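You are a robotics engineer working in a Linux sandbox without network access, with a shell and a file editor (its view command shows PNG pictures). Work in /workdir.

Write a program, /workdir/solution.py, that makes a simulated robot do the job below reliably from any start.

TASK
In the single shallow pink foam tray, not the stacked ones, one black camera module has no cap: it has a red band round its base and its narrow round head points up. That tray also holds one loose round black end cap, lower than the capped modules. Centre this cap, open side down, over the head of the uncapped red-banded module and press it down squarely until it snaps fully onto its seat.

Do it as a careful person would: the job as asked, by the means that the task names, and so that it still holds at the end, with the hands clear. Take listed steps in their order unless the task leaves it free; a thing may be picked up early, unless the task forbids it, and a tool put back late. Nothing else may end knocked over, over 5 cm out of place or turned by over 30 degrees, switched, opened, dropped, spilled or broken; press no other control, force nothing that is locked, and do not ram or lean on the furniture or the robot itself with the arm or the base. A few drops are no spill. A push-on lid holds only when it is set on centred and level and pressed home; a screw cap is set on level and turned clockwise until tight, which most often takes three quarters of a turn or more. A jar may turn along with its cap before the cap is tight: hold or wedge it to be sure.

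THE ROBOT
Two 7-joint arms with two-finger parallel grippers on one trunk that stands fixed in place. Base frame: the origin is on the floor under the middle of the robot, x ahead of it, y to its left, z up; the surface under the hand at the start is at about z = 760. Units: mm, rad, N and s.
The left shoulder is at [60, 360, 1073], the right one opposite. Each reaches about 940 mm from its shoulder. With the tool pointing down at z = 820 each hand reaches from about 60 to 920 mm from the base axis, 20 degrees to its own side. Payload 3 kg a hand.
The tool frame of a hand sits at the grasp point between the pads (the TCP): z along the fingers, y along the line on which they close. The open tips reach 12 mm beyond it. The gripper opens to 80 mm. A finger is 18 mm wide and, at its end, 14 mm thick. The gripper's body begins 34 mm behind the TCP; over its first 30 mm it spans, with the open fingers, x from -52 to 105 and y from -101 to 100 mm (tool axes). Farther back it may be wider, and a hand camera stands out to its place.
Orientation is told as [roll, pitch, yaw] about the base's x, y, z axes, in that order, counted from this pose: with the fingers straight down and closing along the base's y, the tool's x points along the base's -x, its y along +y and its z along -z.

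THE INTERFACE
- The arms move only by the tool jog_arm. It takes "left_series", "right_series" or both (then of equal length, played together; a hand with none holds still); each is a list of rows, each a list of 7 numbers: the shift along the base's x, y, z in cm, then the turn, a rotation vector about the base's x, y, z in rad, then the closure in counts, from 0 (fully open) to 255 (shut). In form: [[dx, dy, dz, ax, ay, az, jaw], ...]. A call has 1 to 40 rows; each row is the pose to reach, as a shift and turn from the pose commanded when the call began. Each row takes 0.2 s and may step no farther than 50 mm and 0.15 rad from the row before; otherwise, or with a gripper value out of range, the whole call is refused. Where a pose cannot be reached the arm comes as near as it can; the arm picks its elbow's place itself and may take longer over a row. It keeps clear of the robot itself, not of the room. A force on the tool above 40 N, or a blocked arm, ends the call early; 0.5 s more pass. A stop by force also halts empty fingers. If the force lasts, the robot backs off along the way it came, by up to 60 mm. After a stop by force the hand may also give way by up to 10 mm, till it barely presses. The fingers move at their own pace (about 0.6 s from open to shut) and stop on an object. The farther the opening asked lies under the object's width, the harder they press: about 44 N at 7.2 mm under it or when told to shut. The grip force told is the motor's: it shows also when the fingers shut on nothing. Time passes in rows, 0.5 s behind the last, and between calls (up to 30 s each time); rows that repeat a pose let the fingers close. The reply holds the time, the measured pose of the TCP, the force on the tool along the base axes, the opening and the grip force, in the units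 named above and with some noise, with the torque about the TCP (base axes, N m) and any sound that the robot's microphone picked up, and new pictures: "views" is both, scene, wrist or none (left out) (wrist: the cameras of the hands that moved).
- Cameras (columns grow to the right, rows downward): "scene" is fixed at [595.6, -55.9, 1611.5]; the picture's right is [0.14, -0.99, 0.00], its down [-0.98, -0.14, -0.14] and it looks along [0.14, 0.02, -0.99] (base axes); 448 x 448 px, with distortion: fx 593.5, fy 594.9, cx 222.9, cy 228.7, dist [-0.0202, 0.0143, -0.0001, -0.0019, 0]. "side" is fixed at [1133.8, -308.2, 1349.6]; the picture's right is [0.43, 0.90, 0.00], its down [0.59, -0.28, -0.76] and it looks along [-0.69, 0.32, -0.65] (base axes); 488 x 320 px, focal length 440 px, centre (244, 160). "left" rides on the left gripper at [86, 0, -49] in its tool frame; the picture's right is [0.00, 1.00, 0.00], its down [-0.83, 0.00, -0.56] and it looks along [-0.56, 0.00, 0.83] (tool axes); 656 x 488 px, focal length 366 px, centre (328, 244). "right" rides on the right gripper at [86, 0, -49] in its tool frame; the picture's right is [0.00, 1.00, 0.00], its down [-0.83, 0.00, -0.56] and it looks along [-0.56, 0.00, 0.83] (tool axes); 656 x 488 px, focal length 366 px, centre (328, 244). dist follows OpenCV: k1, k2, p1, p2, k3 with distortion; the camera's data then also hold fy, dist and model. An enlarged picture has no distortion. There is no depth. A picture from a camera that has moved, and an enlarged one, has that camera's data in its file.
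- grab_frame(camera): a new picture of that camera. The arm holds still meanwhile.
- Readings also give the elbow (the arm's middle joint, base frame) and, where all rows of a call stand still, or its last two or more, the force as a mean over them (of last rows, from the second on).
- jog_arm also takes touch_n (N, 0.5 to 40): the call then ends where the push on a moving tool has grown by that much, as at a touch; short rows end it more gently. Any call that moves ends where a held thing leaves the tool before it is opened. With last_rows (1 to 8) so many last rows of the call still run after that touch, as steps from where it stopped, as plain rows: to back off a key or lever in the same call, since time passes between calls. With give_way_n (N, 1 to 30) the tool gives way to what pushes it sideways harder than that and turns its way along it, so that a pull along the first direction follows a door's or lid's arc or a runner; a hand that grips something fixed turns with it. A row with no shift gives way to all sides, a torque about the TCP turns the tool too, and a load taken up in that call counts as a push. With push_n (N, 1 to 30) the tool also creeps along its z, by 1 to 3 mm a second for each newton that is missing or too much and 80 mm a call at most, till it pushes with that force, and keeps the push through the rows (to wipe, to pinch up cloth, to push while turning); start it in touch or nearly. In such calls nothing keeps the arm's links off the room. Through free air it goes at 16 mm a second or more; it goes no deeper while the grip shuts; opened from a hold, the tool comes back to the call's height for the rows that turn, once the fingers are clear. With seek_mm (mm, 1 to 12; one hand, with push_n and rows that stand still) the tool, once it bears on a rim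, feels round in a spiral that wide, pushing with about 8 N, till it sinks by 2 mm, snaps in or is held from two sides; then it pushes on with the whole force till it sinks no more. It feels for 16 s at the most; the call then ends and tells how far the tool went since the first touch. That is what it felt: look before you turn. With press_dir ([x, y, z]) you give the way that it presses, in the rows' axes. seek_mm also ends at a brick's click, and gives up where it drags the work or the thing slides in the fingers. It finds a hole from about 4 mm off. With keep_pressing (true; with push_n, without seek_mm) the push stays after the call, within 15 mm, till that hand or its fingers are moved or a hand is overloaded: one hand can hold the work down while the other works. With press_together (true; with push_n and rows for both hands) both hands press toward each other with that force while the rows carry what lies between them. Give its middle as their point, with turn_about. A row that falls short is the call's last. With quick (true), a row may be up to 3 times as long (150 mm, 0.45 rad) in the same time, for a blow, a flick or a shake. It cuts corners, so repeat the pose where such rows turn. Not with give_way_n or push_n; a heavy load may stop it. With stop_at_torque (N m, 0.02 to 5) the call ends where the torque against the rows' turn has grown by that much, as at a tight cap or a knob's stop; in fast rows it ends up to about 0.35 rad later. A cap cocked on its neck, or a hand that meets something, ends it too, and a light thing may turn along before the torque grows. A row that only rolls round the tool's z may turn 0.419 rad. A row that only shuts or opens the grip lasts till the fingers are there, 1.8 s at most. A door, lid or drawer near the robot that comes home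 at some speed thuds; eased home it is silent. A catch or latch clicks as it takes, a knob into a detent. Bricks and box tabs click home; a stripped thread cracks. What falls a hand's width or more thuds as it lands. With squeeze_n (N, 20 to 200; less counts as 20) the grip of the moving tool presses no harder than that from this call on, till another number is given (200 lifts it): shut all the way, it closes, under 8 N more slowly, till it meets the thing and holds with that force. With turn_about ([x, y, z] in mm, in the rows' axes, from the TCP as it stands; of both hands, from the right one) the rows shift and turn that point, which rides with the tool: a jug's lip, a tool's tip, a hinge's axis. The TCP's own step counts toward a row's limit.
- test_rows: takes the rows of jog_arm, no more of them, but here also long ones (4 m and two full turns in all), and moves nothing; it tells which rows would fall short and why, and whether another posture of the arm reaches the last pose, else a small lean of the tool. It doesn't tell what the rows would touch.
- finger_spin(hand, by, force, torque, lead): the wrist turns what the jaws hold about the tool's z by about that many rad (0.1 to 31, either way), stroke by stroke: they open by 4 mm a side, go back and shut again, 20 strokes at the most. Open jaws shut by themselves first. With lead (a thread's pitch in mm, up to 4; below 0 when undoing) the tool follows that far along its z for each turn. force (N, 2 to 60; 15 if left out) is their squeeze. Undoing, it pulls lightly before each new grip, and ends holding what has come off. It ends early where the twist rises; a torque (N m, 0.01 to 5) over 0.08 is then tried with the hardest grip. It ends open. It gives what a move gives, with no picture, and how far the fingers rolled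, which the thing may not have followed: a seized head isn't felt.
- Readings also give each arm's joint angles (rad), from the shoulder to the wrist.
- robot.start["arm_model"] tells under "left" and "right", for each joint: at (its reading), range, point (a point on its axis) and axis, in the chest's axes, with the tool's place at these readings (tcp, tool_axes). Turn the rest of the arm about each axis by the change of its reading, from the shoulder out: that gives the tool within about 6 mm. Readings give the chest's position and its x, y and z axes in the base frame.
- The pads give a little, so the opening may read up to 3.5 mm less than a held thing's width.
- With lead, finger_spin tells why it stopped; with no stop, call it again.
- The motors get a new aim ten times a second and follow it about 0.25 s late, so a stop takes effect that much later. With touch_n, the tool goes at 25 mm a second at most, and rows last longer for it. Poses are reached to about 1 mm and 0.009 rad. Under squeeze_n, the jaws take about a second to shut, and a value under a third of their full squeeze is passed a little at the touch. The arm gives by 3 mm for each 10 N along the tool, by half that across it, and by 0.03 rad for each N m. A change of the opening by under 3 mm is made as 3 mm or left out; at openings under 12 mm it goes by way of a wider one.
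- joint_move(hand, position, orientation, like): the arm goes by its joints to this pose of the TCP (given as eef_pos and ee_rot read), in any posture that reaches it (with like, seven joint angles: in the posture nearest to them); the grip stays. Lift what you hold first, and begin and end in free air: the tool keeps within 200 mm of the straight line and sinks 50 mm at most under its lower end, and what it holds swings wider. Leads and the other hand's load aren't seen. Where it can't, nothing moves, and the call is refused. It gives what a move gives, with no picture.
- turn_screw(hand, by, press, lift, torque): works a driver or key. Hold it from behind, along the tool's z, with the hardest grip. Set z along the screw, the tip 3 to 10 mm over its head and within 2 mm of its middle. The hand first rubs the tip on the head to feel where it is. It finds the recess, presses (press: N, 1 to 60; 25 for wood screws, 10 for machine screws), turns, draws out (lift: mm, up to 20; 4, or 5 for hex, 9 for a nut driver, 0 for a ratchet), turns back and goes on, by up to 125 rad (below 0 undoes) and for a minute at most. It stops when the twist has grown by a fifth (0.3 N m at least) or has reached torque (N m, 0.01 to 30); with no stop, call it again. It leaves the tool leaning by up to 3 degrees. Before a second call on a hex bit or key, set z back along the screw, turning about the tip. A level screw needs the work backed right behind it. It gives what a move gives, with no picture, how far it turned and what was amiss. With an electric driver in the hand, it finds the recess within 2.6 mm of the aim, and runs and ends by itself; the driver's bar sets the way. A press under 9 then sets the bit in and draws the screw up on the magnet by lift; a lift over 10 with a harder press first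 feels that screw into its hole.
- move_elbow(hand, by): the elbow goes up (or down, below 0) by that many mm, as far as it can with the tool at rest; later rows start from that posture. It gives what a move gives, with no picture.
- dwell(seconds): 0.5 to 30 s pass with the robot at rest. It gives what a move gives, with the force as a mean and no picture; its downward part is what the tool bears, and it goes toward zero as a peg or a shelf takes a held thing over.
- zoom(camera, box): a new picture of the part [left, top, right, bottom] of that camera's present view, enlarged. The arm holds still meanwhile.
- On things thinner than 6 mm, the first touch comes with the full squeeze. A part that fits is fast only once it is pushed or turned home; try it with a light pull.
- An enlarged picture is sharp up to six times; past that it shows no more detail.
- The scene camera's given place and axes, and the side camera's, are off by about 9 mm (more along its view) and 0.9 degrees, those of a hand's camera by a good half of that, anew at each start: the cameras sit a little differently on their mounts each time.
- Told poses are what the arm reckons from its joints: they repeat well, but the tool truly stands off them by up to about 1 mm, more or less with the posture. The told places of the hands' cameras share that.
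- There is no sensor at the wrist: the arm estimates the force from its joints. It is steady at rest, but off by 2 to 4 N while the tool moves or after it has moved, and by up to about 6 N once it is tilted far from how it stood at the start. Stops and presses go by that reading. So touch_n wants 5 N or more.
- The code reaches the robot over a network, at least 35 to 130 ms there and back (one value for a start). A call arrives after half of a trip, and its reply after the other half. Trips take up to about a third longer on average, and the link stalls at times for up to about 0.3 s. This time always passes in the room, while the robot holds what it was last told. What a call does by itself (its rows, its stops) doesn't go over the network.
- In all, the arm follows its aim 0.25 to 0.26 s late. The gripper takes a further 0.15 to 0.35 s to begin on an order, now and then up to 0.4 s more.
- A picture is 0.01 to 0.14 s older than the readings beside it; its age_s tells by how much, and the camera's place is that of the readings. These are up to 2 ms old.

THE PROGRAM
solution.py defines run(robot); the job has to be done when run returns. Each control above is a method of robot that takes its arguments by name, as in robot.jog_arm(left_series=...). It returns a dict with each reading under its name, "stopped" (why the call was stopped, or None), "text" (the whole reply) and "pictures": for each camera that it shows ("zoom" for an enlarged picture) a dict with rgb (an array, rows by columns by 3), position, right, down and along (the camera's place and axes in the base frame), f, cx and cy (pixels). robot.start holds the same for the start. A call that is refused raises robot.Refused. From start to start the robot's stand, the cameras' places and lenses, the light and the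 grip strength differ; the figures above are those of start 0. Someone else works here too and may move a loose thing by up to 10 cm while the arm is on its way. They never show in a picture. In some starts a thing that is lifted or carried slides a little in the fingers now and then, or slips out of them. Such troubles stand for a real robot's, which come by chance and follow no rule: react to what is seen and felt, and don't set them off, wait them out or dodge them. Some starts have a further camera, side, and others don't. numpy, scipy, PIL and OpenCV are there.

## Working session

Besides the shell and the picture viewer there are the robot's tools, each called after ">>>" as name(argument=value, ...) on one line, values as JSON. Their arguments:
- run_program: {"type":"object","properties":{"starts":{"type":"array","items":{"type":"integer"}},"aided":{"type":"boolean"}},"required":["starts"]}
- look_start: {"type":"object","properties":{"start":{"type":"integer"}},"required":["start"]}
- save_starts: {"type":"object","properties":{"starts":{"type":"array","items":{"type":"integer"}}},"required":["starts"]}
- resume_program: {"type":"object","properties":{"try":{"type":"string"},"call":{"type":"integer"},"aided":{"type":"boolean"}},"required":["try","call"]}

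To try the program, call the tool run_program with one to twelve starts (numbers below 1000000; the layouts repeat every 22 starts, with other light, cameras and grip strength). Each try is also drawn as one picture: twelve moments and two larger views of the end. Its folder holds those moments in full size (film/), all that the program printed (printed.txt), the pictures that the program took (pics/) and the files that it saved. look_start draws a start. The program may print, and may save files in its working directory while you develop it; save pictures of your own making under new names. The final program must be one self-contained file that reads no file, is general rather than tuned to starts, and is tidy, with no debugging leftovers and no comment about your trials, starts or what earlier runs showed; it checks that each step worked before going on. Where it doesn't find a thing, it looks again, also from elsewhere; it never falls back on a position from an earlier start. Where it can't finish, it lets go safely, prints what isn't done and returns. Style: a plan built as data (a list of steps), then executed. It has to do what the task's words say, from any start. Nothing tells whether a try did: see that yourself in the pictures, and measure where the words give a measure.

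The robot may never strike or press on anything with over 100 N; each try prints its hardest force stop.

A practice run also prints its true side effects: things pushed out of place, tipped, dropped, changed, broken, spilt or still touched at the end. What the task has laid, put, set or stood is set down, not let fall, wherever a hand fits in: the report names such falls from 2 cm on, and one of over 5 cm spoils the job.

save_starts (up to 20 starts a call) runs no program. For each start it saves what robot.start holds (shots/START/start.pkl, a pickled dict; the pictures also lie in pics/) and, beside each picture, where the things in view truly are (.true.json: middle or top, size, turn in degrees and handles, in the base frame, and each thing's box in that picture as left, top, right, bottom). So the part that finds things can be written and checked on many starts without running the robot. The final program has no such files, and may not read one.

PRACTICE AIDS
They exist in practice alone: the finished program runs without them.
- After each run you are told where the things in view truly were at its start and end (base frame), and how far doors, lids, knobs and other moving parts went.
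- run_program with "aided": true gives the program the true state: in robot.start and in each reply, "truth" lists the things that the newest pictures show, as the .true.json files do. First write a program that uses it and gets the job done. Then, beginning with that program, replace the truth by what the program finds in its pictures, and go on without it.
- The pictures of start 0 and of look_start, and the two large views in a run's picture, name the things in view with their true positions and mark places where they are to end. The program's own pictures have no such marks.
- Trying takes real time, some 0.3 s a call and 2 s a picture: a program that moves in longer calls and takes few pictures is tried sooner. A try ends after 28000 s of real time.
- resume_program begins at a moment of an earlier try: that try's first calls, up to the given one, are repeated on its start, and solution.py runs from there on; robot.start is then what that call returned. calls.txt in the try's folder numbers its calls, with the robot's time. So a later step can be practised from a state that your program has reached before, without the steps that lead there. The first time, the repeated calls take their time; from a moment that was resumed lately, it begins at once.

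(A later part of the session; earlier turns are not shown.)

```bash
cd /workdir; cat dev/scen.py dev/mk.py dev/spy.py dev/summ.sh; ls runs; wc -l solution.py
```

```text
# ---- development scenarios
ONCE=set()
def once(k):
    if k in ONCE: return False
    ONCE.add(k); return True
def after(name,f):
    i=[n for n,s in enumerate(PLAN) if s.name.startswith(name)][0]
    PLAN.insert(i+1,Step('DEV '+f.__name__,f,lambda job: once(f)))
def visit(job):
    g=Grip(job.arm.bearing(job.module),np.radians(22))
    job.arm.move(g.tool_at(job.module)+110*UP,g.turn); job.arm.move(g.tool_at(job.module)+45*UP); job.arm.stand_still(); job.arm.move(g.tool_at(job.module)+150*UP)
def drop(job):
    job.arm.set_opening(36); job.arm.set_opening(0)
def drop_at(out,side,h=21.5):
    def dropper(job):
        hd=job.grip.heading
        job.centre_cap(np.r_[0,0,21.5]); job.arm.hop(out*ahead(hd)+side*ahead(hd+np.pi/2)+(h-21.5)*UP); drop(job)
    return dropper
def setup(name,*a):
    global PRESS_FORCES, LEANS
    if name=='visit': after('map the tray',visit)
    if name=='drop': after('lift the cap',drop)
    if name=='drop_at': after('carry the cap to the module',drop_at(*a))
    if name=='weak':
        def weak(job): job.arm.set_opening(OPENING); job.check_seat()
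        after('centre the cap',weak)
    if name=='done':
        def again(job): raise Setback('DEV again')
        after('press the cap',again)
    if name=='lean': LEANS=np.radians(a)
    if name=='shift':
        def shift(job):
            i=job.index[CAP if a[0]=='cap' else MODULE]; d=np.r_[a[1],a[2],0]; job.camera.places[i]=job.camera.places[i]+d
            job.camera.sightings=[(k,(t[0]+d,t[1]) if k==i else t,l) for k,t,l in job.camera.sightings]
        after(a[3],shift)
    if name=='pivot':
        def pivot(job):
            hd=job.grip.heading; job.centre_cap(np.r_[0,0,21.5]); job.arm.hop(a[0]*ahead(hd)); job.arm.feel_down(9,force=12); job.arm.move(job.arm.position+8*UP)
        after('carry the cap to the module',pivot)
    if name=='reloc':
        def reloc(job):
            arm=job.arm; p0,t0=arm.aim,arm.aim_turn; jaw=arm.jaw
            src=at_height(job.cap if a[0]=='cap' else job.module,768); dst=src+np.r_[a[1],a[2],0]
            for lean in np.radians([14,18,22,26,30,34,38,42,46]):
                g1,g2=Grip(arm.bearing(src),lean),Grip(arm.bearing(dst),lean)
                if arm.reaches(g1.tool_at(src),g1.turn) and arm.reaches(g2.tool_at(dst)+5*UP,g2.turn): break
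            up=(6 if a[0]=='mod' else 1)*UP
            arm.jaw=jaw_for(44); arm.move(g1.tool_at(src)+60*UP,g1.turn); arm.move(g1.tool_at(src)+up,step=10); arm.set_opening(0)
            arm.move(arm.aim+26*UP,step=10); arm.move(g2.tool_at(dst)+up+26*UP,g2.turn,step=15); arm.move(g2.tool_at(dst)+up+.5*UP,step=5); arm.set_opening(40)
            arm.move(arm.aim+50*UP,step=15); arm.jaw=jaw; arm.move(p0,t0)
        after(a[3],reloc)
    if name=='direct':
        def direct(job):
            g=job.grip; p=job.cap if a[0]=='cap' else job.module; p0,t0=job.arm.aim,job.arm.aim_turn
            job.arm.move(g.tool_at(p)+42*UP-15*ahead(g.heading),g.turn); job.arm.move(p0,t0)
        after('choose a grip',direct)
    if name=='left':
        init=Job.__init__
        def left(self,robot):
            init(self,robot); self.arm,self.idle=self.idle,self.arm; self.camera=HandCamera(self.arm)
        Job.__init__=left
_run0=run
def run(robot):
    key=min(KEYS,key=lambda k:np.linalg.norm(np.subtract(KEYS[k],robot.start['right_eef_pos'])))
    print('scenario',SCEN[key])
    for s in SCEN[key] if isinstance(SCEN[key],list) else [SCEN[key]]: setup(*s)
    PLAN[:]=[_wrap(*p) if p.name.startswith('DEV') else p for p in PLAN]
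    _run0(robot)
import sys,pickle
scen=eval(sys.argv[1])
keys={k:pickle.load(open(f'shots/{k}/start.pkl','rb'))['right_eef_pos'] for k in scen}
open('solution.py','w').write(open('main.py').read()+open('dev/scen.py').read()+f'KEYS={keys}\nSCEN={scen}\n'+open('dev/spy.py').read())


# ---- development only
import pickle, sys, time
np.set_printoptions(suppress=True)
_run = run
class Spy:
    def __init__(s, robot): s.r=robot; s.start=robot.start; s.Refused=robot.Refused; s.n=0; s.truth=None
    def __getattr__(s, name):
        def call(**kw):
            r=getattr(s.r,name)(**kw); s.n+=1; LOG.append((name,kw,r)); s.truth=r.get('truth',s.truth)
            if name=='jog_arm':
                side='right' if 'right_series' in kw else 'left'
                D(f"#{s.n} t{r['time']} {side[0]}",r[side+'_eef_pos'],r[side+'_ee_rot'],'F',r[side+'_contact_force'],'w',r[side+'_grip_width'],'q4',r[side+'_joint angles'][3],{k:v for k,v in kw.items() if 'series' not in k} or '',r.get('heard',''),(r['stopped'] or '')[:80])
            return r
        return call
LOG=[]; DET=[]
def D(*a): DET.append(' '.join(str(x) for x in a))
_fit=fit_part; _note=HandCamera.note; _band=band_share; _pair=Job.measure_pair
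def fit_part(view,shape,guess,*a,**k):
    f=_fit(view,shape,guess,*a,**k)
    if f.quality>.3: D('     fit','CAP' if shape is CAP else 'MOD',f.foot.round(2),'tilt',np.degrees(f.axis[:2]).round(1),'q',round(f.quality,2))
    return f
def band_share(view,foot):
    b=_band(view,foot); D('     band',round(b,2)); return b
def note(self,*a,**k):
    i=_note(self,*a,**k); D('     mount',self.mount[:3].round(1),self.mount[3:].round(4),'place',i,self.places[i].round(2)); return i
HandCamera.note=note
def truth(spy):
    T=spy.truth or []; red=[t for t in T if 'red' in t['name']]
    caps=[t for t in T if t['name']=='round cap' and (t['centre'][2]!=785 and t['centre'][2]<900 or red and apart(t['centre'],red[0]['centre'])<20)]
    return [(t['centre'],t['tilt']) for t in red+caps] or ''
def pair(self):
    cap,o=_pair(self); h=self.grip.heading
    D('   PAIR out/side/up',np.array([o@ahead(h),o@ahead(h+np.pi/2),o[2]]).round(2),'tilt',np.degrees([cap.axis@ahead(h),cap.axis@ahead(h+np.pi/2)]).round(1),'seat',self.seat.round(2),truth(self.arm.robot)); return cap,o
Job.measure_pair=pair
def _wrap(n,f,need):
    def g(job): D('STEP',n,job.grip and np.degrees([job.grip.heading,job.grip.lean]).round(0),truth(job.arm.robot)); f(job)
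    return Step(n,g,need)
_slip=Job.slips_over_head
def slip(self,h):
    r=_slip(self,h); D('   SLIP',r,'lag',round(self.arm.position[2]-self.arm.aim[2],1)); return r
Job.slips_over_head=slip
PLAN=[_wrap(*p) for p in PLAN]; LET_GO=[_wrap(*p) for p in LET_GO]
_print=print
def print(*a): D('PRINT',*a); _print(*a)
def run(robot):
    try: _run(Spy(robot))
    finally:
        open('detail.txt','w').write('\n'.join(DET)+'\n'); pickle.dump((robot.start,LOG),open('log.pkl','wb'))
#!/bin/bash
# usage: summ.sh RUNPREFIX
for r in runs/$1_*; do echo "== $r"; grep -A2 "SLIP" $r/detail.txt >/dev/null; awk '/PAIR/{p=$0; n++; if(s){print "      ->",substr($0,21,30); s=0}} /SLIP/{print "  n="n, substr(p,21,48), $0; s=1} /PRINT/{print}' $r/detail.txt | cut -c1-170; done
002_start0
003_start0
004_start0
005_start0
006_start0
007_start1
007_start2
007_start3
007_start4
007_start5
007_start9
008_start0
009_start0
010_start0
011_start0
011_start1
012_start0
012_start1
013_start2
013_start4
013_start6
013_start7
013_start8
013_start9
014_start2
014_start4
015_start10
015_start11
015_start6
015_start7
015_start8
015_start9
016_start0
016_start2
016_start9
017_start0
017_start2
017_start5
017_start9
1012 solution.py
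```

```bash
cd /workdir; sed -n 335,570p main.py
```

```text
    def jog(self, positions, turns=None, **options):
        """Through these poses, one a row; tells why that was stopped, or None."""
        rows = np.zeros((len(positions), 7))
        rows[:, :3], rows[:, 6] = (positions - self.aim) / 10, self.jaw
        if turns is not None:
            rows[:, 3:6] = (turns * self.aim_turn.inv()).as_rotvec()
        self.reply = self.robot.jog_arm(**{f"{self.side}_series": rows.tolist()}, **options)
        self.aim, self.aim_turn = positions[-1], self.aim_turn if turns is None else turns[-1]
        if self.reply["stopped"] or "push_n" in options or np.linalg.norm(self.position - self.aim) > 5:
            self.aim, self.aim_turn = self.position, self.turn
        return self.reply["stopped"]

    def glide(self, positions, turns=None):
        if self.jog(positions, turns):
            raise Setback(f"a move was stopped ({self.reply['stopped']})")

    def move(self, position, turn=None, step=35.0):
        """Through free air, in a straight line; without a turn the hand keeps its own."""
        for _ in range(2):
            first = self.angles(self.aim_turn)
            last = first if turn is None else self.angles(turn)
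            count = np.ceil(max(np.linalg.norm(position - self.aim) / step, np.linalg.norm(last - first) / 0.12, 1))
            parts = np.minimum(np.arange(1, count + 3) / count, 1)[:, None]
            positions, angles = self.aim + parts * (position - self.aim), first + parts * (last - first)
            for rows in np.array_split(np.arange(len(parts)), np.ceil(len(parts) / 22)):
                self.glide(positions[rows], None if turn is None else Rotation.from_euler("xyz", angles[rows]))
            if np.linalg.norm(self.position - position) < 5:
                return
        raise Setback("the arm fell short of its aim")

    def hop(self, shift):
        """A fine move. The arm ignores tiny steps, so it rises a little and comes down anew."""
        top = np.r_[shift[:2], max(shift[2], 0) + 4]
        self.glide(self.aim + np.array([top * UP, top, top, (top + shift) / 2, shift, shift]))

    def feel_down(self, depth, force):
        """Straight down and slowly; tells whether a touch ended it."""
        parts = np.linspace(0, 1, np.clip(int(np.ceil(depth)), 1, 40) + 1)[1:, None]
        return self.jog(self.aim - depth * parts * UP, touch_n=force) is not None

    def stand_still(self, rows=5, **options):
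        self.jog(np.tile(self.aim, (rows, 1)), **options)

    def set_opening(self, width):
        self.jaw = jaw_for(width)
        self.stand_still()


class HandCamera:
    """An arm's camera, with a mount that is calibrated from sightings of parts at rest."""

    def __init__(self, arm):
        self.arm, self.mount, self.sightings, self.places = arm, np.zeros(6), [], []
        self.floor, self.floor_doubt, self.on_floor = FLOOR_GUESS, 4.0, []
        picture = arm.robot.start["pictures"][arm.side]
        position, axes = told_place(picture)
        self.offset = arm.turn.inv().apply(position - arm.position)
        self.axes = arm.turn.inv().as_matrix() @ axes
        self.f, self.centre = picture["f"], np.array([picture["cx"], picture["cy"]])
        self.size = np.array(picture["rgb"].shape[1::-1])

    def place(self):
        turn = self.arm.turn
        return mounted((self.arm.position + turn.apply(self.offset), turn.as_matrix() @ self.axes), self.mount)

    def whole(self):
        return View(self.arm.robot.grab_frame(camera=self.arm.side)["pictures"][self.arm.side], self.mount)

    def close_up(self, feet, margin):
        """An enlarged picture of the parts that stand on these feet."""
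        position, axes = self.place()
        local = (np.atleast_2d(feet) + 7 * UP - position) @ axes
        scale = self.f / np.maximum(local[:, 2:], 1.0)
        pixels = self.centre + scale * local[:, :2]
        low, high = (pixels - margin * scale).min(axis=0), (pixels + margin * scale).max(axis=0)
        half = self.size / 2 * np.clip(((high - low) / self.size).max(), 1 / 6, 1)
        middle = np.clip((low + high) / 2, half, self.size - half)
        box = [int(round(value)) for value in (*(middle - half), *(middle + half))]
        return View(self.arm.robot.zoom(camera=self.arm.side, box=box)["pictures"]["zoom"], self.mount)

    def note(self, view, foot, index=None, on_floor=False):
        """Take a sighting into the calibration: of the place with that index, or of a new one."""
        if index is None:
            index = len(self.places)
            self.places.append(foot)
            self.on_floor += [index] if on_floor else []
        self.sightings.append((index, view.told, view.local(foot)))
        self.calibrate()
        return index

    def note_floor(self, height, index):
        """Take into the calibration that the fingers felt the floor of this place at this height."""
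        self.floor, self.floor_doubt = height, 0.1
        self.on_floor.append(index)
        self.calibrate()

    def calibrate(self):
        def misfit(values):
            mount, places = values[:6], values[6:].reshape(-1, 3)
            errors = [mount[:3] / 6, mount[3:] / 0.01, (places[self.on_floor, 2] - self.floor) / self.floor_doubt]
            for index, told, local in self.sightings:
                position, axes = mounted(told, mount)
                error = position + axes @ local - places[index]
                errors.append(error / (0.1 + 0.0015 * np.linalg.norm(local)))
            return np.concatenate(errors)

        values = least_squares(misfit, np.r_[self.mount, np.ravel(self.places)], loss="soft_l1",
                               f_scale=2.0, x_scale="jac").x
        self.mount, self.places = values[:6], list(values[6:].reshape(-1, 3))


# ----------------------------------------------------------------------- room for the hand

def hand_points():
    """Points on the fingers, the gripper's body and the camera, in tool axes."""
    def block(xs, ys, zs):
        return np.stack(np.meshgrid(xs, ys, zs), axis=-1).reshape(-1, 3)

    finger = OPENING / 2 + np.array([0, 8, 16])
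    return np.vstack([block((-9, 0, 9), np.r_[finger, -finger], (12, 4, -4, -12, -22)),
                      block(np.linspace(-52, 32, 10), np.linspace(-101, 101, 21), (-34,)),
                      block((-52, 32), np.linspace(-101, 101, 21), (-44, -54, -64)),
                      block(np.linspace(40, 105, 7), (-24, 0, 24), (-34,))])


@dataclass(frozen=True)
class Grip:
    """The hand leans outward along the heading, with its camera on the far side."""
    heading: float
    lean: float

    @property
    def turn(self):
        return Rotation.from_euler("xyz", [0, self.lean, self.heading + np.pi])

    @property
    def tip_drop(self):
        """How far the fingertips reach below the tool's point."""
        return 12 * np.cos(self.lean) + 9 * np.sin(self.lean)

    def tool_at(self, foot):
        """Where the tool holds a cap with this foot, the fingertips just above the foot."""
        return foot + (self.tip_drop + 1.5) * UP


class TrayMap:
    """How high things stand around the two parts, from a picture taken straight down."""
    CELL, HALF, MARGIN = 2.0, 320, 4.0
    HAND = hand_points()

    def __init__(self, view, cap, module):
        self.middle = (cap + module) / 2
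        self.grid = level_grid(self.middle, module[2], self.HALF, self.CELL)
        foam = view.foam(self.grid + HEAD_TOP * UP)[0]
        _, labels = cv2.connectedComponents(cv2.erode(foam.astype(np.uint8), np.ones((3, 3))))
        near = labels[(apart(self.grid, module) < 40) & (labels > 0)]
        if not len(near):
            raise Setback("the tray is not to be seen around the module")
        tray = np.zeros(foam.shape, np.uint8)
        own = labels == np.bincount(near).argmax()
        cv2.fillConvexPoly(tray, cv2.convexHull(cv2.findNonZero(own.astype(np.uint8))), 1)
        things = ~view.foam(self.grid + SEAT * UP)[0] & (apart(self.grid, cap) > 19) & (apart(self.grid, module) > 19)
        rim = self.grown(tray == 0, RIM_WIDTH - self.CELL)
        stacks = (labels > 0) & ~self.grown(tray, 10)
        self.heights = np.where(self.grown(things | rim, self.MARGIN), CLUTTER + 1, -np.inf)
        self.heights[self.grown(stacks, self.MARGIN)] = np.inf

    def grown(self, mask, by):
        return cv2.distanceTransform((mask == 0).astype(np.uint8), cv2.DIST_L2, 5) <= by / self.CELL

    def clear(self, points, floor, module=None):
        """Whether these points keep off everything, the module too if its foot is given."""
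        cells = np.rint((points - self.middle + self.HALF)[:, :2] / self.CELL).astype(int)
        heights = self.heights[tuple(cells.clip(0, len(self.heights) - 1).T)]
        if module is not None:
            heights = np.where(apart(points, module) < 13 + self.MARGIN, np.maximum(heights, CLUTTER), heights)
        return bool(np.all(points[:, 2] - floor > heights))

    def fits(self, grip, foot, floor, module=None):
        return self.clear(grip.tool_at(foot) + (grip.turn * TOOL_DOWN).apply(self.HAND), floor, module)


# ------------------------------------------------------------------------------ the job

class Job:
    """The steps of the job, and what they have found out so far."""

    def __init__(self, robot):
        arms = [Arm(robot, side) for side in ("right", "left")]
        spots = dark_spots(View(robot.start["pictures"]["scene"]), FLOOR_GUESS)
        middle = np.median(spots[:6], axis=0) if spots else np.array([700.0, 0.0, FLOOR_GUESS])
        self.arm, self.idle = sorted(arms, key=lambda arm: apart(middle, arm.shoulder))
        self.camera = HandCamera(self.arm)
        sweep = [np.array([x, y * self.arm.inward, FLOOR_GUESS]) for x in (800, 620) for y in (0, -200)]
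        self.look_points = spots[:1] + [middle] + sweep
        self.map = self.grip = None
        self.index = {}          # part -> its place in the camera's calibration
        self.held = None         # foot of the held cap, in the camera's axes
        self.seat = None         # foot of the module, as last measured from close by
        self.over_head = False   # whether the cap is already over the module's head
        self.snapped = False

    @property
    def cap(self):
        return self.camera.places[self.index[CAP]]

    @property
    def module(self):
        return self.camera.places[self.index[MODULE]]

    @property
    def stacked(self):
        return apart(self.cap, self.module) < 18

    @property
    def held_foot(self):
        position, axes = self.camera.place()
        return position + axes @ self.held

    def cap_is_off(self):
        return not self.over_head

    # Finding the parts

    def park_idle_arm(self):
        idle = self.idle
        rest = idle.shoulder + [350, -20 * idle.inward, 0]
        if apart(idle.position, rest) > 10:
            idle.move(at_height(idle.position, max(idle.position[2], LOOK_HEIGHT)))
            idle.move(rest)

    def identify(self, spots):
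        """From close-ups of the spots: sightings (view, fit) of the module and of the loose cap."""
        found, caps = {}, []
        for spot in spots:
```

>>> run_program(starts=[2,4,5], aided=true)

```text
start 2: the program ran to its end; ended at 67 s after 48 calls; force stops 0; side effects: none; picture: runs/018_start2/film.png
truly, at the start (base frame, mm): red-banded reject module middle [790.0, -50.0, 778.0], turned -90.0 degrees; round cap middle [757.0, -201.0, 785.0], turned 80.0 degrees; camera module middle [757.0, -201.0, 778.0], turned 80.0 degrees; round cap middle [764.0, -166.0, 785.0], turned -150.0 degrees; round cap middle [789.0, -203.0, 785.0], turned -140.0 degrees; camera module middle [764.0, -166.0, 778.0], turned -150.0 degrees; camera module middle [789.0, -203.0, 778.0], turned -140.0 degrees; round cap middle [798.0, -158.0, 785.0], turned -145.0 degrees; camera module middle [878.0, -286.0, 823.0], turned -97.0 degrees; camera module middle [878.0, -319.0, 823.0], turned -81.0 degrees; camera module middle [798.0, -158.0, 778.0], turned -145.0 degrees; camera module middle [877.0, -353.0, 823.0], turned -88.0 degrees; camera module middle [876.0, -386.0, 823.0], turned -84.0 degrees; camera module middle [877.0, -420.0, 823.0], turned -87.0 degrees; camera module middle [911.0, -319.0, 823.0], turned -90.0 degrees; camera module middle [912.0, -286.0, 823.0], turned -93.0 degrees
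truly, at the end (base frame, mm): red-banded reject module middle [791.0, -50.0, 778.0], turned -90.0 degrees; round cap middle [791.0, -50.0, 785.0], turned -96.0 degrees; round cap middle [764.0, -166.0, 785.0], turned -150.0 degrees; round cap middle [798.0, -158.0, 785.0], turned -145.0 degrees; camera module middle [764.0, -166.0, 778.0], turned -150.0 degrees; camera module middle [798.0, -158.0, 778.0], turned -145.0 degrees; round cap middle [757.0, -201.0, 785.0], turned 80.0 degrees; round cap middle [789.0, -203.0, 785.0], turned -140.0 degrees; camera module middle [757.0, -201.0, 778.0], turned 80.0 degrees; camera module middle [789.0, -203.0, 778.0], turned -140.0 degrees; foam work tray middle [931.0, -51.0, 774.0], turned -90.0 degrees; camera module middle [878.0, -286.0, 823.0], turned -97.0 degrees; round cap middle [1090.0, -60.0, 785.0], turned 160.0 degrees; round cap middle [1041.0, 110.0, 785.0], turned -160.0 degrees; camera module middle [1090.0, -60.0, 778.0], turned 160.0 degrees; camera module middle [1041.0, 110.0, 778.0], turned -160.0 degrees
scenario ('direct', 'cap')
cap -0.1 mm over its seat, tilted 0.4 degrees, snap heard
done: the cap is snapped onto the red-banded module

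start 4: the program ran to its end; ended at 71 s after 52 calls; force stops 0; side effects: none; picture: runs/018_start4/film.png
truly, at the start (base frame, mm): red-banded reject module middle [740.0, -50.0, 778.0], turned -90.0 degrees; round cap middle [707.0, -201.0, 785.0], turned 80.0 degrees; round cap middle [714.0, -166.0, 785.0], turned -150.0 degrees; camera module middle [707.0, -201.0, 778.0], turned 80.0 degrees; camera module middle [714.0, -166.0, 778.0], turned -150.0 degrees; round cap middle [739.0, -203.0, 785.0], turned -140.0 degrees; round cap middle [748.0, -158.0, 785.0], turned -145.0 degrees; camera module middle [739.0, -203.0, 778.0], turned -140.0 degrees; camera module middle [748.0, -158.0, 778.0], turned -145.0 degrees; foam channel tray middle [909.0, 442.0, 953.0], turned -88.0 degrees; foam stacking tray middle [910.0, 427.0, 918.0], turned -90.0 degrees; round cap middle [750.0, 40.0, 774.0], turned -90.0 degrees; foam stacking tray middle [914.0, 424.0, 872.0], turned -91.0 degrees; camera module middle [828.0, -286.0, 823.0], turned -97.0 degrees; foam stacking tray middle [881.0, 409.0, 782.0], turned -88.0 degrees; foam stacking tray middle [910.0, 420.0, 827.0], turned -90.0 degrees
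truly, at the end (base frame, mm): red-banded reject module middle [741.0, -50.0, 778.0], turned -91.0 degrees; round cap middle [741.0, -50.0, 785.0], turned -98.0 degrees; round cap middle [714.0, -166.0, 785.0], turned -150.0 degrees; round cap middle [748.0, -158.0, 785.0], turned -145.0 degrees; camera module middle [714.0, -166.0, 778.0], turned -150.0 degrees; camera module middle [748.0, -158.0, 778.0], turned -145.0 degrees; round cap middle [707.0, -201.0, 785.0], turned 80.0 degrees; round cap middle [739.0, -203.0, 785.0], turned -140.0 degrees; camera module middle [707.0, -201.0, 778.0], turned 80.0 degrees; camera module middle [739.0, -203.0, 778.0], turned -140.0 degrees; foam work tray middle [881.0, -51.0, 774.0], turned -90.0 degrees; camera module middle [828.0, -286.0, 823.0], turned -97.0 degrees; camera module middle [862.0, -286.0, 823.0], turned -93.0 degrees; camera module middle [828.0, -319.0, 823.0], turned -81.0 degrees; round cap middle [1040.0, -60.0, 785.0], turned 160.0 degrees; round cap middle [991.0, 110.0, 785.0], turned -160.0 degrees
scenario ('direct', 'mod')
cap +0.2 mm over its seat, tilted 0.6 degrees, snap heard
done: the cap is snapped onto the red-banded module

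start 5: the program ran to its end; ended at 188 s after 122 calls; force stops 0; side effects: none; picture: runs/018_start5/film.png
truly, at the start (base frame, mm): red-banded reject module middle [790.0, -50.0, 778.0], turned -90.0 degrees; round cap middle [757.0, -201.0, 785.0], turned 80.0 degrees; camera module middle [757.0, -201.0, 778.0], turned 80.0 degrees; round cap middle [764.0, -166.0, 785.0], turned -150.0 degrees; round cap middle [789.0, -203.0, 785.0], turned -140.0 degrees; camera module middle [764.0, -166.0, 778.0], turned -150.0 degrees; camera module middle [789.0, -203.0, 778.0], turned -140.0 degrees; round cap middle [798.0, -158.0, 785.0], turned -145.0 degrees; camera module middle [798.0, -158.0, 778.0], turned -145.0 degrees; camera module middle [878.0, -286.0, 823.0], turned -97.0 degrees; camera module middle [878.0, -319.0, 823.0], turned -81.0 degrees; camera module middle [877.0, -353.0, 823.0], turned -88.0 degrees; camera module middle [876.0, -386.0, 823.0], turned -84.0 degrees; camera module middle [877.0, -420.0, 823.0], turned -87.0 degrees; camera module middle [911.0, -319.0, 823.0], turned -90.0 degrees; camera module middle [912.0, -286.0, 823.0], turned -93.0 degrees
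truly, at the end (base frame, mm): red-banded reject module middle [880.0, -14.0, 778.0], turned -91.0 degrees; round cap middle [880.0, -14.0, 785.0], turned -109.0 degrees; foam work tray middle [931.0, -51.0, 774.0], turned -90.0 degrees; round cap middle [798.0, -158.0, 785.0], turned -145.0 degrees; camera module middle [798.0, -158.0, 778.0], turned -145.0 degrees; round cap middle [764.0, -166.0, 785.0], turned -150.0 degrees; camera module middle [764.0, -166.0, 778.0], turned -150.0 degrees; round cap middle [789.0, -203.0, 785.0], turned -140.0 degrees; camera module middle [789.0, -203.0, 778.0], turned -140.0 degrees; round cap middle [757.0, -201.0, 785.0], turned 80.0 degrees; round cap middle [1042.0, 110.0, 785.0], turned -160.0 degrees; camera module middle [878.0, -286.0, 823.0], turned -97.0 degrees; round cap middle [1090.0, -60.0, 785.0], turned 160.0 degrees; camera module middle [1042.0, 110.0, 778.0], turned -160.0 degrees; camera module middle [912.0, -286.0, 823.0], turned -93.0 degrees; camera module middle [1090.0, -60.0, 778.0], turned 160.0 degrees
scenario ('reloc', 'mod', 88, 35, 'choose a grip')
could not carry the cap to the module: the module is no longer where it was
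could not carry the cap to the module: the module is out of reach with this grip
cap -0.2 mm over its seat, tilted 0.7 degrees, snap heard
done: the cap is snapped onto the red-banded module
```

```bash
cd /workdir; grep -E "STEP|PRINT|SLIP" runs/018_start5/detail.txt | cut -c1-200; python dev/mk.py "{0:('reloc','cap',20,-45,'choose a grip'),1:('drop_at',0,0),2:('drop_at',3,0),3:('weak',),4:('done',),5:('pivot',6)}"
```

```text
PRINT scenario ('reloc', 'mod', 88, 35, 'choose a grip')
STEP park the idle arm None 
STEP find the module and the loose cap None [([790.0, -50.0, 778.0], 0)]
STEP map the tray from above None [([790.0, -50.0, 778.0], 0), ([800.0, 40.0, 774.0], 0)]
STEP choose a grip None [([790.0, -50.0, 778.0], 0), ([800.0, 40.0, 774.0], 0)]
STEP DEV reloc [28. 22.] [([790.0, -50.0, 778.0], 0), ([800.0, 40.0, 774.0], 0)]
STEP go over the cap [28. 22.] [([878.0, -15.0, 778.0], 0), ([800.0, 40.0, 774.0], 0)]
STEP grasp the cap [28. 22.] [([878.0, -15.0, 778.0], 0), ([800.0, 40.0, 774.0], 0)]
STEP lift the cap [28. 22.] [([878.0, -15.0, 778.0], 0), ([800.0, 39.0, 774.0], 1)]
STEP carry the cap to the module [28. 22.] [([878.0, -15.0, 778.0], 0), ([800.0, 39.0, 801.0], 1)]
PRINT could not carry the cap to the module: the module is no longer where it was
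STEP come to rest [28. 22.] [([878.0, -15.0, 778.0], 0), ([766.0, -61.0, 801.0], 1)]
STEP carry the cap to free floor [28. 22.] [([878.0, -15.0, 778.0], 0), ([766.0, -61.0, 801.0], 1)]
STEP set the cap down [28. 22.] [([878.0, -15.0, 778.0], 0), ([765.0, -107.0, 783.0], 1)]
STEP open the fingers [28. 22.] [([878.0, -15.0, 778.0], 0), ([764.0, -106.0, 775.0], 1)]
STEP take the hand away [28. 22.] [([878.0, -15.0, 778.0], 0), ([764.0, -106.0, 774.0], 0)]
STEP park the idle arm [28. 22.] [([878.0, -15.0, 778.0], 0), ([764.0, -106.0, 774.0], 0)]
STEP find the module and the loose cap [28. 22.] [([878.0, -15.0, 778.0], 0), ([764.0, -106.0, 774.0], 0)]
STEP map the tray from above [28. 22.] [([878.0, -15.0, 778.0], 0), ([764.0, -106.0, 774.0], 0)]
STEP choose a grip [28. 22.] [([878.0, -15.0, 778.0], 0), ([764.0, -106.0, 774.0], 0)]
STEP go over the cap [20. 22.] [([878.0, -15.0, 778.0], 0), ([764.0, -106.0, 774.0], 0)]
STEP grasp the cap [20. 22.] [([878.0, -15.0, 778.0], 0), ([764.0, -106.0, 774.0], 0)]
STEP lift the cap [20. 22.] [([878.0, -15.0, 778.0], 0), ([764.0, -106.0, 774.0], 1)]
STEP carry the cap to the module [20. 22.] [([878.0, -15.0, 778.0], 0), ([764.0, -106.0, 802.0], 1)]
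PRINT could not carry the cap to the module: the module is out of reach with this grip
STEP come to rest [20. 22.] [([878.0, -15.0, 778.0], 0), ([764.0, -106.0, 802.0], 1)]
STEP carry the cap to free floor [20. 22.] [([878.0, -15.0, 778.0], 0), ([764.0, -106.0, 802.0], 1)]
STEP set the cap down [20. 22.] [([878.0, -15.0, 778.0], 0), ([854.0, -77.0, 783.0], 1)]
STEP open the fingers [20. 22.] [([878.0, -15.0, 778.0], 0), ([854.0, -76.0, 775.0], 1)]
STEP take the hand away [20. 22.] [([878.0, -15.0, 778.0], 0), ([854.0, -76.0, 774.0], 0)]
STEP park the idle arm [20. 22.] [([878.0, -15.0, 778.0], 0), ([854.0, -76.0, 774.0], 0)]
STEP find the module and the loose cap [20. 22.] [([878.0, -15.0, 778.0], 0), ([854.0, -76.0, 774.0], 0)]
STEP map the tray from above [20. 22.] [([878.0, -15.0, 778.0], 0), ([854.0, -76.0, 774.0], 0)]
STEP choose a grip [20. 22.] [([878.0, -15.0, 778.0], 0), ([854.0, -76.0, 774.0], 0)]
STEP go over the cap [30. 38.] [([878.0, -15.0, 778.0], 0), ([854.0, -76.0, 774.0], 0)]
STEP grasp the cap [30. 38.] [([878.0, -15.0, 778.0], 0), ([854.0, -76.0, 774.0], 0)]
STEP lift the cap [30. 38.] [([878.0, -15.0, 778.0], 0), ([853.0, -75.0, 774.0], 1)]
STEP carry the cap to the module [30. 38.] [([878.0, -15.0, 778.0], 0), ([853.0, -75.0, 802.0], 1)]
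STEP centre the cap and set it over the head [23. 38.] [([878.0, -15.0, 778.0], 0), ([854.0, -25.0, 801.0], 1)]
   SLIP True lag 0.8
STEP press the cap home and open the fingers [23. 38.] [([878.0, -15.0, 778.0], 0), ([878.0, -14.0, 786.0], 0)]
STEP confirm that the cap is seated [23. 38.] [([880.0, -14.0, 778.0], 0), ([880.0, -14.0, 785.0], 0)]
PRINT cap -0.2 mm over its seat, tilted 0.7 degrees, snap heard
STEP come to rest [23. 38.] [([880.0, -14.0, 778.0], 0), ([880.0, -14.0, 785.0], 0)]
STEP carry the cap to free floor [23. 38.] [([880.0, -14.0, 778.0], 0), ([880.0, -14.0, 785.0], 0)]
STEP set the cap down [23. 38.] [([880.0, -14.0, 778.0], 0), ([880.0, -14.0, 785.0], 0)]
STEP open the fingers [23. 38.] [([880.0, -14.0, 778.0], 0), ([880.0, -14.0, 785.0], 0)]
STEP take the hand away [23. 38.] [([880.0, -14.0, 778.0], 0), ([880.0, -14.0, 785.0], 0)]
PRINT done: the cap is snapped onto the red-banded module
```

>>> run_program(starts=[0,1,2,3,4,5], aided=true)

```text
start 0: the program ran to its end; ended at 112 s after 81 calls; force stops 0; side effects: none; picture: runs/019_start0/film.png
truly, at the start (base frame, mm): red-banded reject module middle [790.0, -100.0, 778.0], turned -90.0 degrees; round cap middle [757.0, -251.0, 785.0], turned 80.0 degrees; round cap middle [764.0, -216.0, 785.0], turned -150.0 degrees; camera module middle [757.0, -251.0, 778.0], turned 80.0 degrees; camera module middle [764.0, -216.0, 778.0], turned -150.0 degrees; round cap middle [800.0, -10.0, 774.0], turned -90.0 degrees; round cap middle [789.0, -253.0, 785.0], turned -140.0 degrees; round cap middle [798.0, -208.0, 785.0], turned -145.0 degrees; camera module middle [789.0, -253.0, 778.0], turned -140.0 degrees; camera module middle [798.0, -208.0, 778.0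], turned -145.0 degrees; camera module middle [878.0, -336.0, 823.0], turned -97.0 degrees; camera module middle [878.0, -369.0, 823.0], turned -81.0 degrees; foam stacking tray middle [960.0, 377.0, 918.0], turned -90.0 degrees; foam channel tray middle [959.0, 392.0, 953.0], turned -88.0 degrees; foam stacking tray middle [931.0, 359.0, 782.0], turned -88.0 degrees; foam stacking tray middle [964.0, 374.0, 872.0], turned -91.0 degrees
truly, at the end (base frame, mm): red-banded reject module middle [791.0, -100.0, 778.0], turned -90.0 degrees; round cap middle [791.0, -100.0, 785.0], turned -96.0 degrees; round cap middle [764.0, -216.0, 785.0], turned -150.0 degrees; round cap middle [798.0, -208.0, 785.0], turned -145.0 degrees; camera module middle [764.0, -216.0, 778.0], turned -150.0 degrees; camera module middle [798.0, -208.0, 778.0], turned -145.0 degrees; round cap middle [757.0, -251.0, 785.0], turned 80.0 degrees; round cap middle [789.0, -253.0, 785.0], turned -140.0 degrees; camera module middle [757.0, -251.0, 778.0], turned 80.0 degrees; camera module middle [789.0, -253.0, 778.0], turned -140.0 degrees; foam work tray middle [931.0, -101.0, 774.0], turned -90.0 degrees; camera module middle [878.0, -336.0, 823.0], turned -97.0 degrees; camera module middle [912.0, -336.0, 823.0], turned -93.0 degrees; camera module middle [945.0, -336.0, 823.0], turned -93.0 degrees; camera module middle [979.0, -337.0, 823.0], turned -90.0 degrees; round cap middle [1047.0, -259.0, 785.0], turned -165.0 degrees
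scenario ('reloc', 'cap', 20, -45, 'choose a grip')
could not go over the cap: the cap is no longer where it was
cap -0.6 mm over its seat, tilted 0.4 degrees, snap heard
done: the cap is snapped onto the red-banded module

start 1: the program ran to its end; ended at 102 s after 72 calls; force stops 0; side effects: none; picture: runs/019_start1/film.png
truly, at the start (base frame, mm): red-banded reject module middle [740.0, -50.0, 778.0], turned -90.0 degrees; round cap middle [707.0, -201.0, 785.0], turned 80.0 degrees; camera module middle [707.0, -201.0, 778.0], turned 80.0 degrees; round cap middle [714.0, -166.0, 785.0], turned -150.0 degrees; round cap middle [739.0, -203.0, 785.0], turned -140.0 degrees; camera module middle [714.0, -166.0, 778.0], turned -150.0 degrees; camera module middle [739.0, -203.0, 778.0], turned -140.0 degrees; round cap middle [748.0, -158.0, 785.0], turned -145.0 degrees; camera module middle [748.0, -158.0, 778.0], turned -145.0 degrees; camera module middle [828.0, -286.0, 823.0], turned -97.0 degrees; camera module middle [828.0, -319.0, 823.0], turned -81.0 degrees; camera module middle [827.0, -353.0, 823.0], turned -88.0 degrees; camera module middle [826.0, -386.0, 823.0], turned -84.0 degrees; camera module middle [827.0, -420.0, 823.0], turned -87.0 degrees; camera module middle [862.0, -286.0, 823.0], turned -93.0 degrees; camera module middle [861.0, -319.0, 823.0], turned -90.0 degrees
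truly, at the end (base frame, mm): red-banded reject module middle [754.0, -73.0, 778.0], turned -106.0 degrees; round cap middle [754.0, -73.0, 785.0], turned -109.0 degrees; round cap middle [748.0, -158.0, 785.0], turned -145.0 degrees; round cap middle [714.0, -166.0, 785.0], turned -150.0 degrees; camera module middle [748.0, -158.0, 778.0], turned -145.0 degrees; camera module middle [714.0, -166.0, 778.0], turned -150.0 degrees; round cap middle [707.0, -201.0, 785.0], turned 80.0 degrees; round cap middle [739.0, -203.0, 785.0], turned -140.0 degrees; camera module middle [707.0, -201.0, 778.0], turned 80.0 degrees; camera module middle [739.0, -203.0, 778.0], turned -140.0 degrees; foam work tray middle [881.0, -51.0, 774.0], turned -90.0 degrees; camera module middle [828.0, -286.0, 823.0], turned -97.0 degrees; camera module middle [862.0, -286.0, 823.0], turned -93.0 degrees; camera module middle [828.0, -319.0, 823.0], turned -81.0 degrees; round cap middle [997.0, -209.0, 785.0], turned -165.0 degrees; camera module middle [997.0, -209.0, 778.0], turned -165.0 degrees
scenario ('drop_at', 0, 0)
could not centre the cap and set it over the head: the cap slipped out of the fingers
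cap -0.3 mm over its seat, tilted 0.3 degrees, snap heard
done: the cap is snapped onto the red-banded module

start 2: the program ran to its end; ended at 182 s after 108 calls; force stops 0; side effects: none; picture: runs/019_start2/film.png
truly, at the start (base frame, mm): red-banded reject module middle [790.0, -50.0, 778.0], turned -90.0 degrees; round cap middle [757.0, -201.0, 785.0], turned 80.0 degrees; camera module middle [757.0, -201.0, 778.0], turned 80.0 degrees; round cap middle [764.0, -166.0, 785.0], turned -150.0 degrees; round cap middle [789.0, -203.0, 785.0], turned -140.0 degrees; camera module middle [764.0, -166.0, 778.0], turned -150.0 degrees; camera module middle [789.0, -203.0, 778.0], turned -140.0 degrees; round cap middle [798.0, -158.0, 785.0], turned -145.0 degrees; camera module middle [878.0, -286.0, 823.0], turned -97.0 degrees; camera module middle [878.0, -319.0, 823.0], turned -81.0 degrees; camera module middle [798.0, -158.0, 778.0], turned -145.0 degrees; camera module middle [877.0, -353.0, 823.0], turned -88.0 degrees; camera module middle [876.0, -386.0, 823.0], turned -84.0 degrees; camera module middle [877.0, -420.0, 823.0], turned -87.0 degrees; camera module middle [911.0, -319.0, 823.0], turned -90.0 degrees; camera module middle [912.0, -286.0, 823.0], turned -93.0 degrees
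truly, at the end (base frame, mm): red-banded reject module middle [813.0, -39.0, 778.0], turned -98.0 degrees; round cap middle [813.0, -39.0, 785.0], turned -109.0 degrees; round cap middle [798.0, -158.0, 785.0], turned -145.0 degrees; round cap middle [764.0, -166.0, 785.0], turned -150.0 degrees; camera module middle [798.0, -158.0, 778.0], turned -145.0 degrees; camera module middle [764.0, -166.0, 778.0], turned -150.0 degrees; round cap middle [757.0, -201.0, 785.0], turned 80.0 degrees; round cap middle [789.0, -203.0, 785.0], turned -140.0 degrees; camera module middle [757.0, -201.0, 778.0], turned 80.0 degrees; camera module middle [789.0, -203.0, 778.0], turned -140.0 degrees; foam work tray middle [931.0, -51.0, 774.0], turned -90.0 degrees; camera module middle [878.0, -286.0, 823.0], turned -97.0 degrees; round cap middle [1041.0, 110.0, 785.0], turned -160.0 degrees; round cap middle [1090.0, -60.0, 785.0], turned 160.0 degrees; camera module middle [1041.0, 110.0, 778.0], turned -160.0 degrees; camera module middle [1090.0, -60.0, 778.0], turned 160.0 degrees
scenario ('drop_at', 3, 0)
could not centre the cap and set it over the head: the cap slipped out of the fingers
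could not lift the cap: the cap sits askew in the fingers
cap +0.0 mm over its seat, tilted 0.2 degrees, snap heard
done: the cap is snapped onto the red-banded module

start 3: the program ran to its end; ended at 178 s after 132 calls; force stops 0; side effects: none; picture: runs/019_start3/film.png
truly, at the start (base frame, mm): red-banded reject module middle [790.0, -100.0, 778.0], turned -90.0 degrees; round cap middle [757.0, -251.0, 785.0], turned 80.0 degrees; camera module middle [757.0, -251.0, 778.0], turned 80.0 degrees; round cap middle [764.0, -216.0, 785.0], turned -150.0 degrees; camera module middle [764.0, -216.0, 778.0], turned -150.0 degrees; foam channel tray middle [959.0, 392.0, 953.0], turned -88.0 degrees; foam stacking tray middle [960.0, 377.0, 918.0], turned -90.0 degrees; round cap middle [789.0, -253.0, 785.0], turned -140.0 degrees; camera module middle [789.0, -253.0, 778.0], turned -140.0 degrees; round cap middle [798.0, -208.0, 785.0], turned -145.0 degrees; foam stacking tray middle [964.0, 374.0, 872.0], turned -91.0 degrees; round cap middle [800.0, -10.0, 774.0], turned -90.0 degrees; camera module middle [798.0, -208.0, 778.0], turned -145.0 degrees; foam stacking tray middle [931.0, 359.0, 782.0], turned -88.0 degrees; foam stacking tray middle [960.0, 370.0, 827.0], turned -90.0 degrees; camera module middle [878.0, -336.0, 823.0], turned -97.0 degrees
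truly, at the end (base frame, mm): red-banded reject module middle [792.0, -99.0, 778.0], turned -90.0 degrees; round cap middle [792.0, -99.0, 785.0], turned -114.0 degrees; round cap middle [764.0, -216.0, 785.0], turned -150.0 degrees; round cap middle [798.0, -208.0, 785.0], turned -145.0 degrees; camera module middle [764.0, -216.0, 778.0], turned -150.0 degrees; camera module middle [798.0, -208.0, 778.0], turned -145.0 degrees; round cap middle [757.0, -251.0, 785.0], turned 80.0 degrees; round cap middle [789.0, -253.0, 785.0], turned -140.0 degrees; camera module middle [757.0, -251.0, 778.0], turned 80.0 degrees; camera module middle [789.0, -253.0, 778.0], turned -140.0 degrees; foam work tray middle [931.0, -101.0, 774.0], turned -90.0 degrees; camera module middle [878.0, -336.0, 823.0], turned -97.0 degrees; camera module middle [912.0, -336.0, 823.0], turned -93.0 degrees; camera module middle [878.0, -369.0, 823.0], turned -81.0 degrees; camera module middle [945.0, -336.0, 823.0], turned -93.0 degrees; camera module middle [911.0, -369.0, 823.0], turned -90.0 degrees
scenario ('weak',)
could not carry the cap to the module: a move was stopped (stopped in row 4 (right hand): the held thing left the tool; the commanded pose is now the measured one)
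cap +1.3 mm over its seat, tilted 0.3 degrees, snap not heard
could not DEV weak: the cap is not home
cap +0.2 mm over its seat, tilted 0.3 degrees, snap heard
done: the cap is snapped onto the red-banded module

start 4: the program ran to its end; ended at 336 s after 212 calls; force stops 1, the hardest at 40 N; side effects: none; picture: runs/019_start4/film.png
truly, at the start (base frame, mm): red-banded reject module middle [740.0, -50.0, 778.0], turned -90.0 degrees; round cap middle [707.0, -201.0, 785.0], turned 80.0 degrees; round cap middle [714.0, -166.0, 785.0], turned -150.0 degrees; camera module middle [707.0, -201.0, 778.0], turned 80.0 degrees; camera module middle [714.0, -166.0, 778.0], turned -150.0 degrees; round cap middle [739.0, -203.0, 785.0], turned -140.0 degrees; round cap middle [748.0, -158.0, 785.0], turned -145.0 degrees; camera module middle [739.0, -203.0, 778.0], turned -140.0 degrees; camera module middle [748.0, -158.0, 778.0], turned -145.0 degrees; foam channel tray middle [909.0, 442.0, 953.0], turned -88.0 degrees; foam stacking tray middle [910.0, 427.0, 918.0], turned -90.0 degrees; round cap middle [750.0, 40.0, 774.0], turned -90.0 degrees; foam stacking tray middle [914.0, 424.0, 872.0], turned -91.0 degrees; camera module middle [828.0, -286.0, 823.0], turned -97.0 degrees; foam stacking tray middle [881.0, 409.0, 782.0], turned -88.0 degrees; foam stacking tray middle [910.0, 420.0, 827.0], turned -90.0 degrees
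truly, at the end (base frame, mm): red-banded reject module middle [754.0, -35.0, 778.0], turned -96.0 degrees; round cap middle [754.0, -35.0, 785.0], turned -110.0 degrees; round cap middle [751.0, -156.0, 785.0], turned -145.0 degrees; round cap middle [717.0, -164.0, 785.0], turned -150.0 degrees; camera module middle [751.0, -156.0, 778.0], turned -145.0 degrees; camera module middle [717.0, -164.0, 778.0], turned -150.0 degrees; round cap middle [709.0, -199.0, 785.0], turned 80.0 degrees; round cap middle [741.0, -201.0, 785.0], turned -140.0 degrees; camera module middle [709.0, -199.0, 778.0], turned 80.0 degrees; camera module middle [741.0, -201.0, 778.0], turned -140.0 degrees; foam work tray middle [883.0, -49.0, 774.0], turned -90.0 degrees; camera module middle [828.0, -286.0, 823.0], turned -97.0 degrees; camera module middle [862.0, -286.0, 823.0], turned -93.0 degrees; camera module middle [828.0, -319.0, 823.0], turned -81.0 degrees; round cap middle [995.0, 111.0, 785.0], turned -160.0 degrees; round cap middle [1042.0, -59.0, 785.0], turned 160.0 degrees
scenario ('done',)
could not DEV again: DEV again
cap +1.3 mm over its seat, tilted 0.4 degrees, snap not heard
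could not confirm that the cap is seated: the cap is not home
cap +1.5 mm over its seat, tilted 0.3 degrees, snap not heard
could not confirm that the cap is seated: the cap is not home
cap +1.4 mm over its seat, tilted 0.4 degrees, snap not heard
could not confirm that the cap is seated: the cap is not home
cap +1.5 mm over its seat, tilted 0.2 degrees, snap not heard
could not confirm that the cap is seated: the cap is not home
cap +1.2 mm over its seat, tilted 0.4 degrees, snap not heard
could not confirm that the cap is seated: the cap is not home
cap +0.1 mm over its seat, tilted 0.5 degrees, snap heard
done: the cap is snapped onto the red-banded module

start 5: the program ran to its end; ended at 141 s after 99 calls; force stops 0; side effects: none; picture: runs/019_start5/film.png
truly, at the start (base frame, mm): red-banded reject module middle [790.0, -50.0, 778.0], turned -90.0 degrees; round cap middle [757.0, -201.0, 785.0], turned 80.0 degrees; camera module middle [757.0, -201.0, 778.0], turned 80.0 degrees; round cap middle [764.0, -166.0, 785.0], turned -150.0 degrees; round cap middle [789.0, -203.0, 785.0], turned -140.0 degrees; camera module middle [764.0, -166.0, 778.0], turned -150.0 degrees; camera module middle [789.0, -203.0, 778.0], turned -140.0 degrees; round cap middle [798.0, -158.0, 785.0], turned -145.0 degrees; camera module middle [798.0, -158.0, 778.0], turned -145.0 degrees; camera module middle [878.0, -286.0, 823.0], turned -97.0 degrees; camera module middle [878.0, -319.0, 823.0], turned -81.0 degrees; camera module middle [877.0, -353.0, 823.0], turned -88.0 degrees; camera module middle [876.0, -386.0, 823.0], turned -84.0 degrees; camera module middle [877.0, -420.0, 823.0], turned -87.0 degrees; camera module middle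 [911.0, -319.0, 823.0], turned -90.0 degrees; camera module middle [912.0, -286.0, 823.0], turned -93.0 degrees
truly, at the end (base frame, mm): red-banded reject module middle [791.0, -49.0, 778.0], turned -92.0 degrees; round cap middle [791.0, -49.0, 785.0], turned -101.0 degrees; round cap middle [764.0, -166.0, 785.0], turned -150.0 degrees; round cap middle [798.0, -158.0, 785.0], turned -145.0 degrees; camera module middle [764.0, -166.0, 778.0], turned -150.0 degrees; camera module middle [798.0, -158.0, 778.0], turned -145.0 degrees; round cap middle [757.0, -201.0, 785.0], turned 80.0 degrees; round cap middle [789.0, -203.0, 785.0], turned -140.0 degrees; camera module middle [757.0, -201.0, 778.0], turned 80.0 degrees; camera module middle [789.0, -203.0, 778.0], turned -140.0 degrees; foam work tray middle [931.0, -51.0, 774.0], turned -90.0 degrees; camera module middle [878.0, -286.0, 823.0], turned -97.0 degrees; camera module middle [912.0, -286.0, 823.0], turned -93.0 degrees; camera module middle [878.0, -319.0, 823.0], turned -81.0 degrees; camera module middle [945.0, -286.0, 823.0], turned -93.0 degrees; camera module middle [911.0, -319.0, 823.0], turned -90.0 degrees
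scenario ('pivot', 6)
could not centre the cap and set it over the head: the cap sits askew in the fingers
cap -0.1 mm over its seat, tilted 0.2 degrees, snap heard
done: the cap is snapped onto the red-banded module
```

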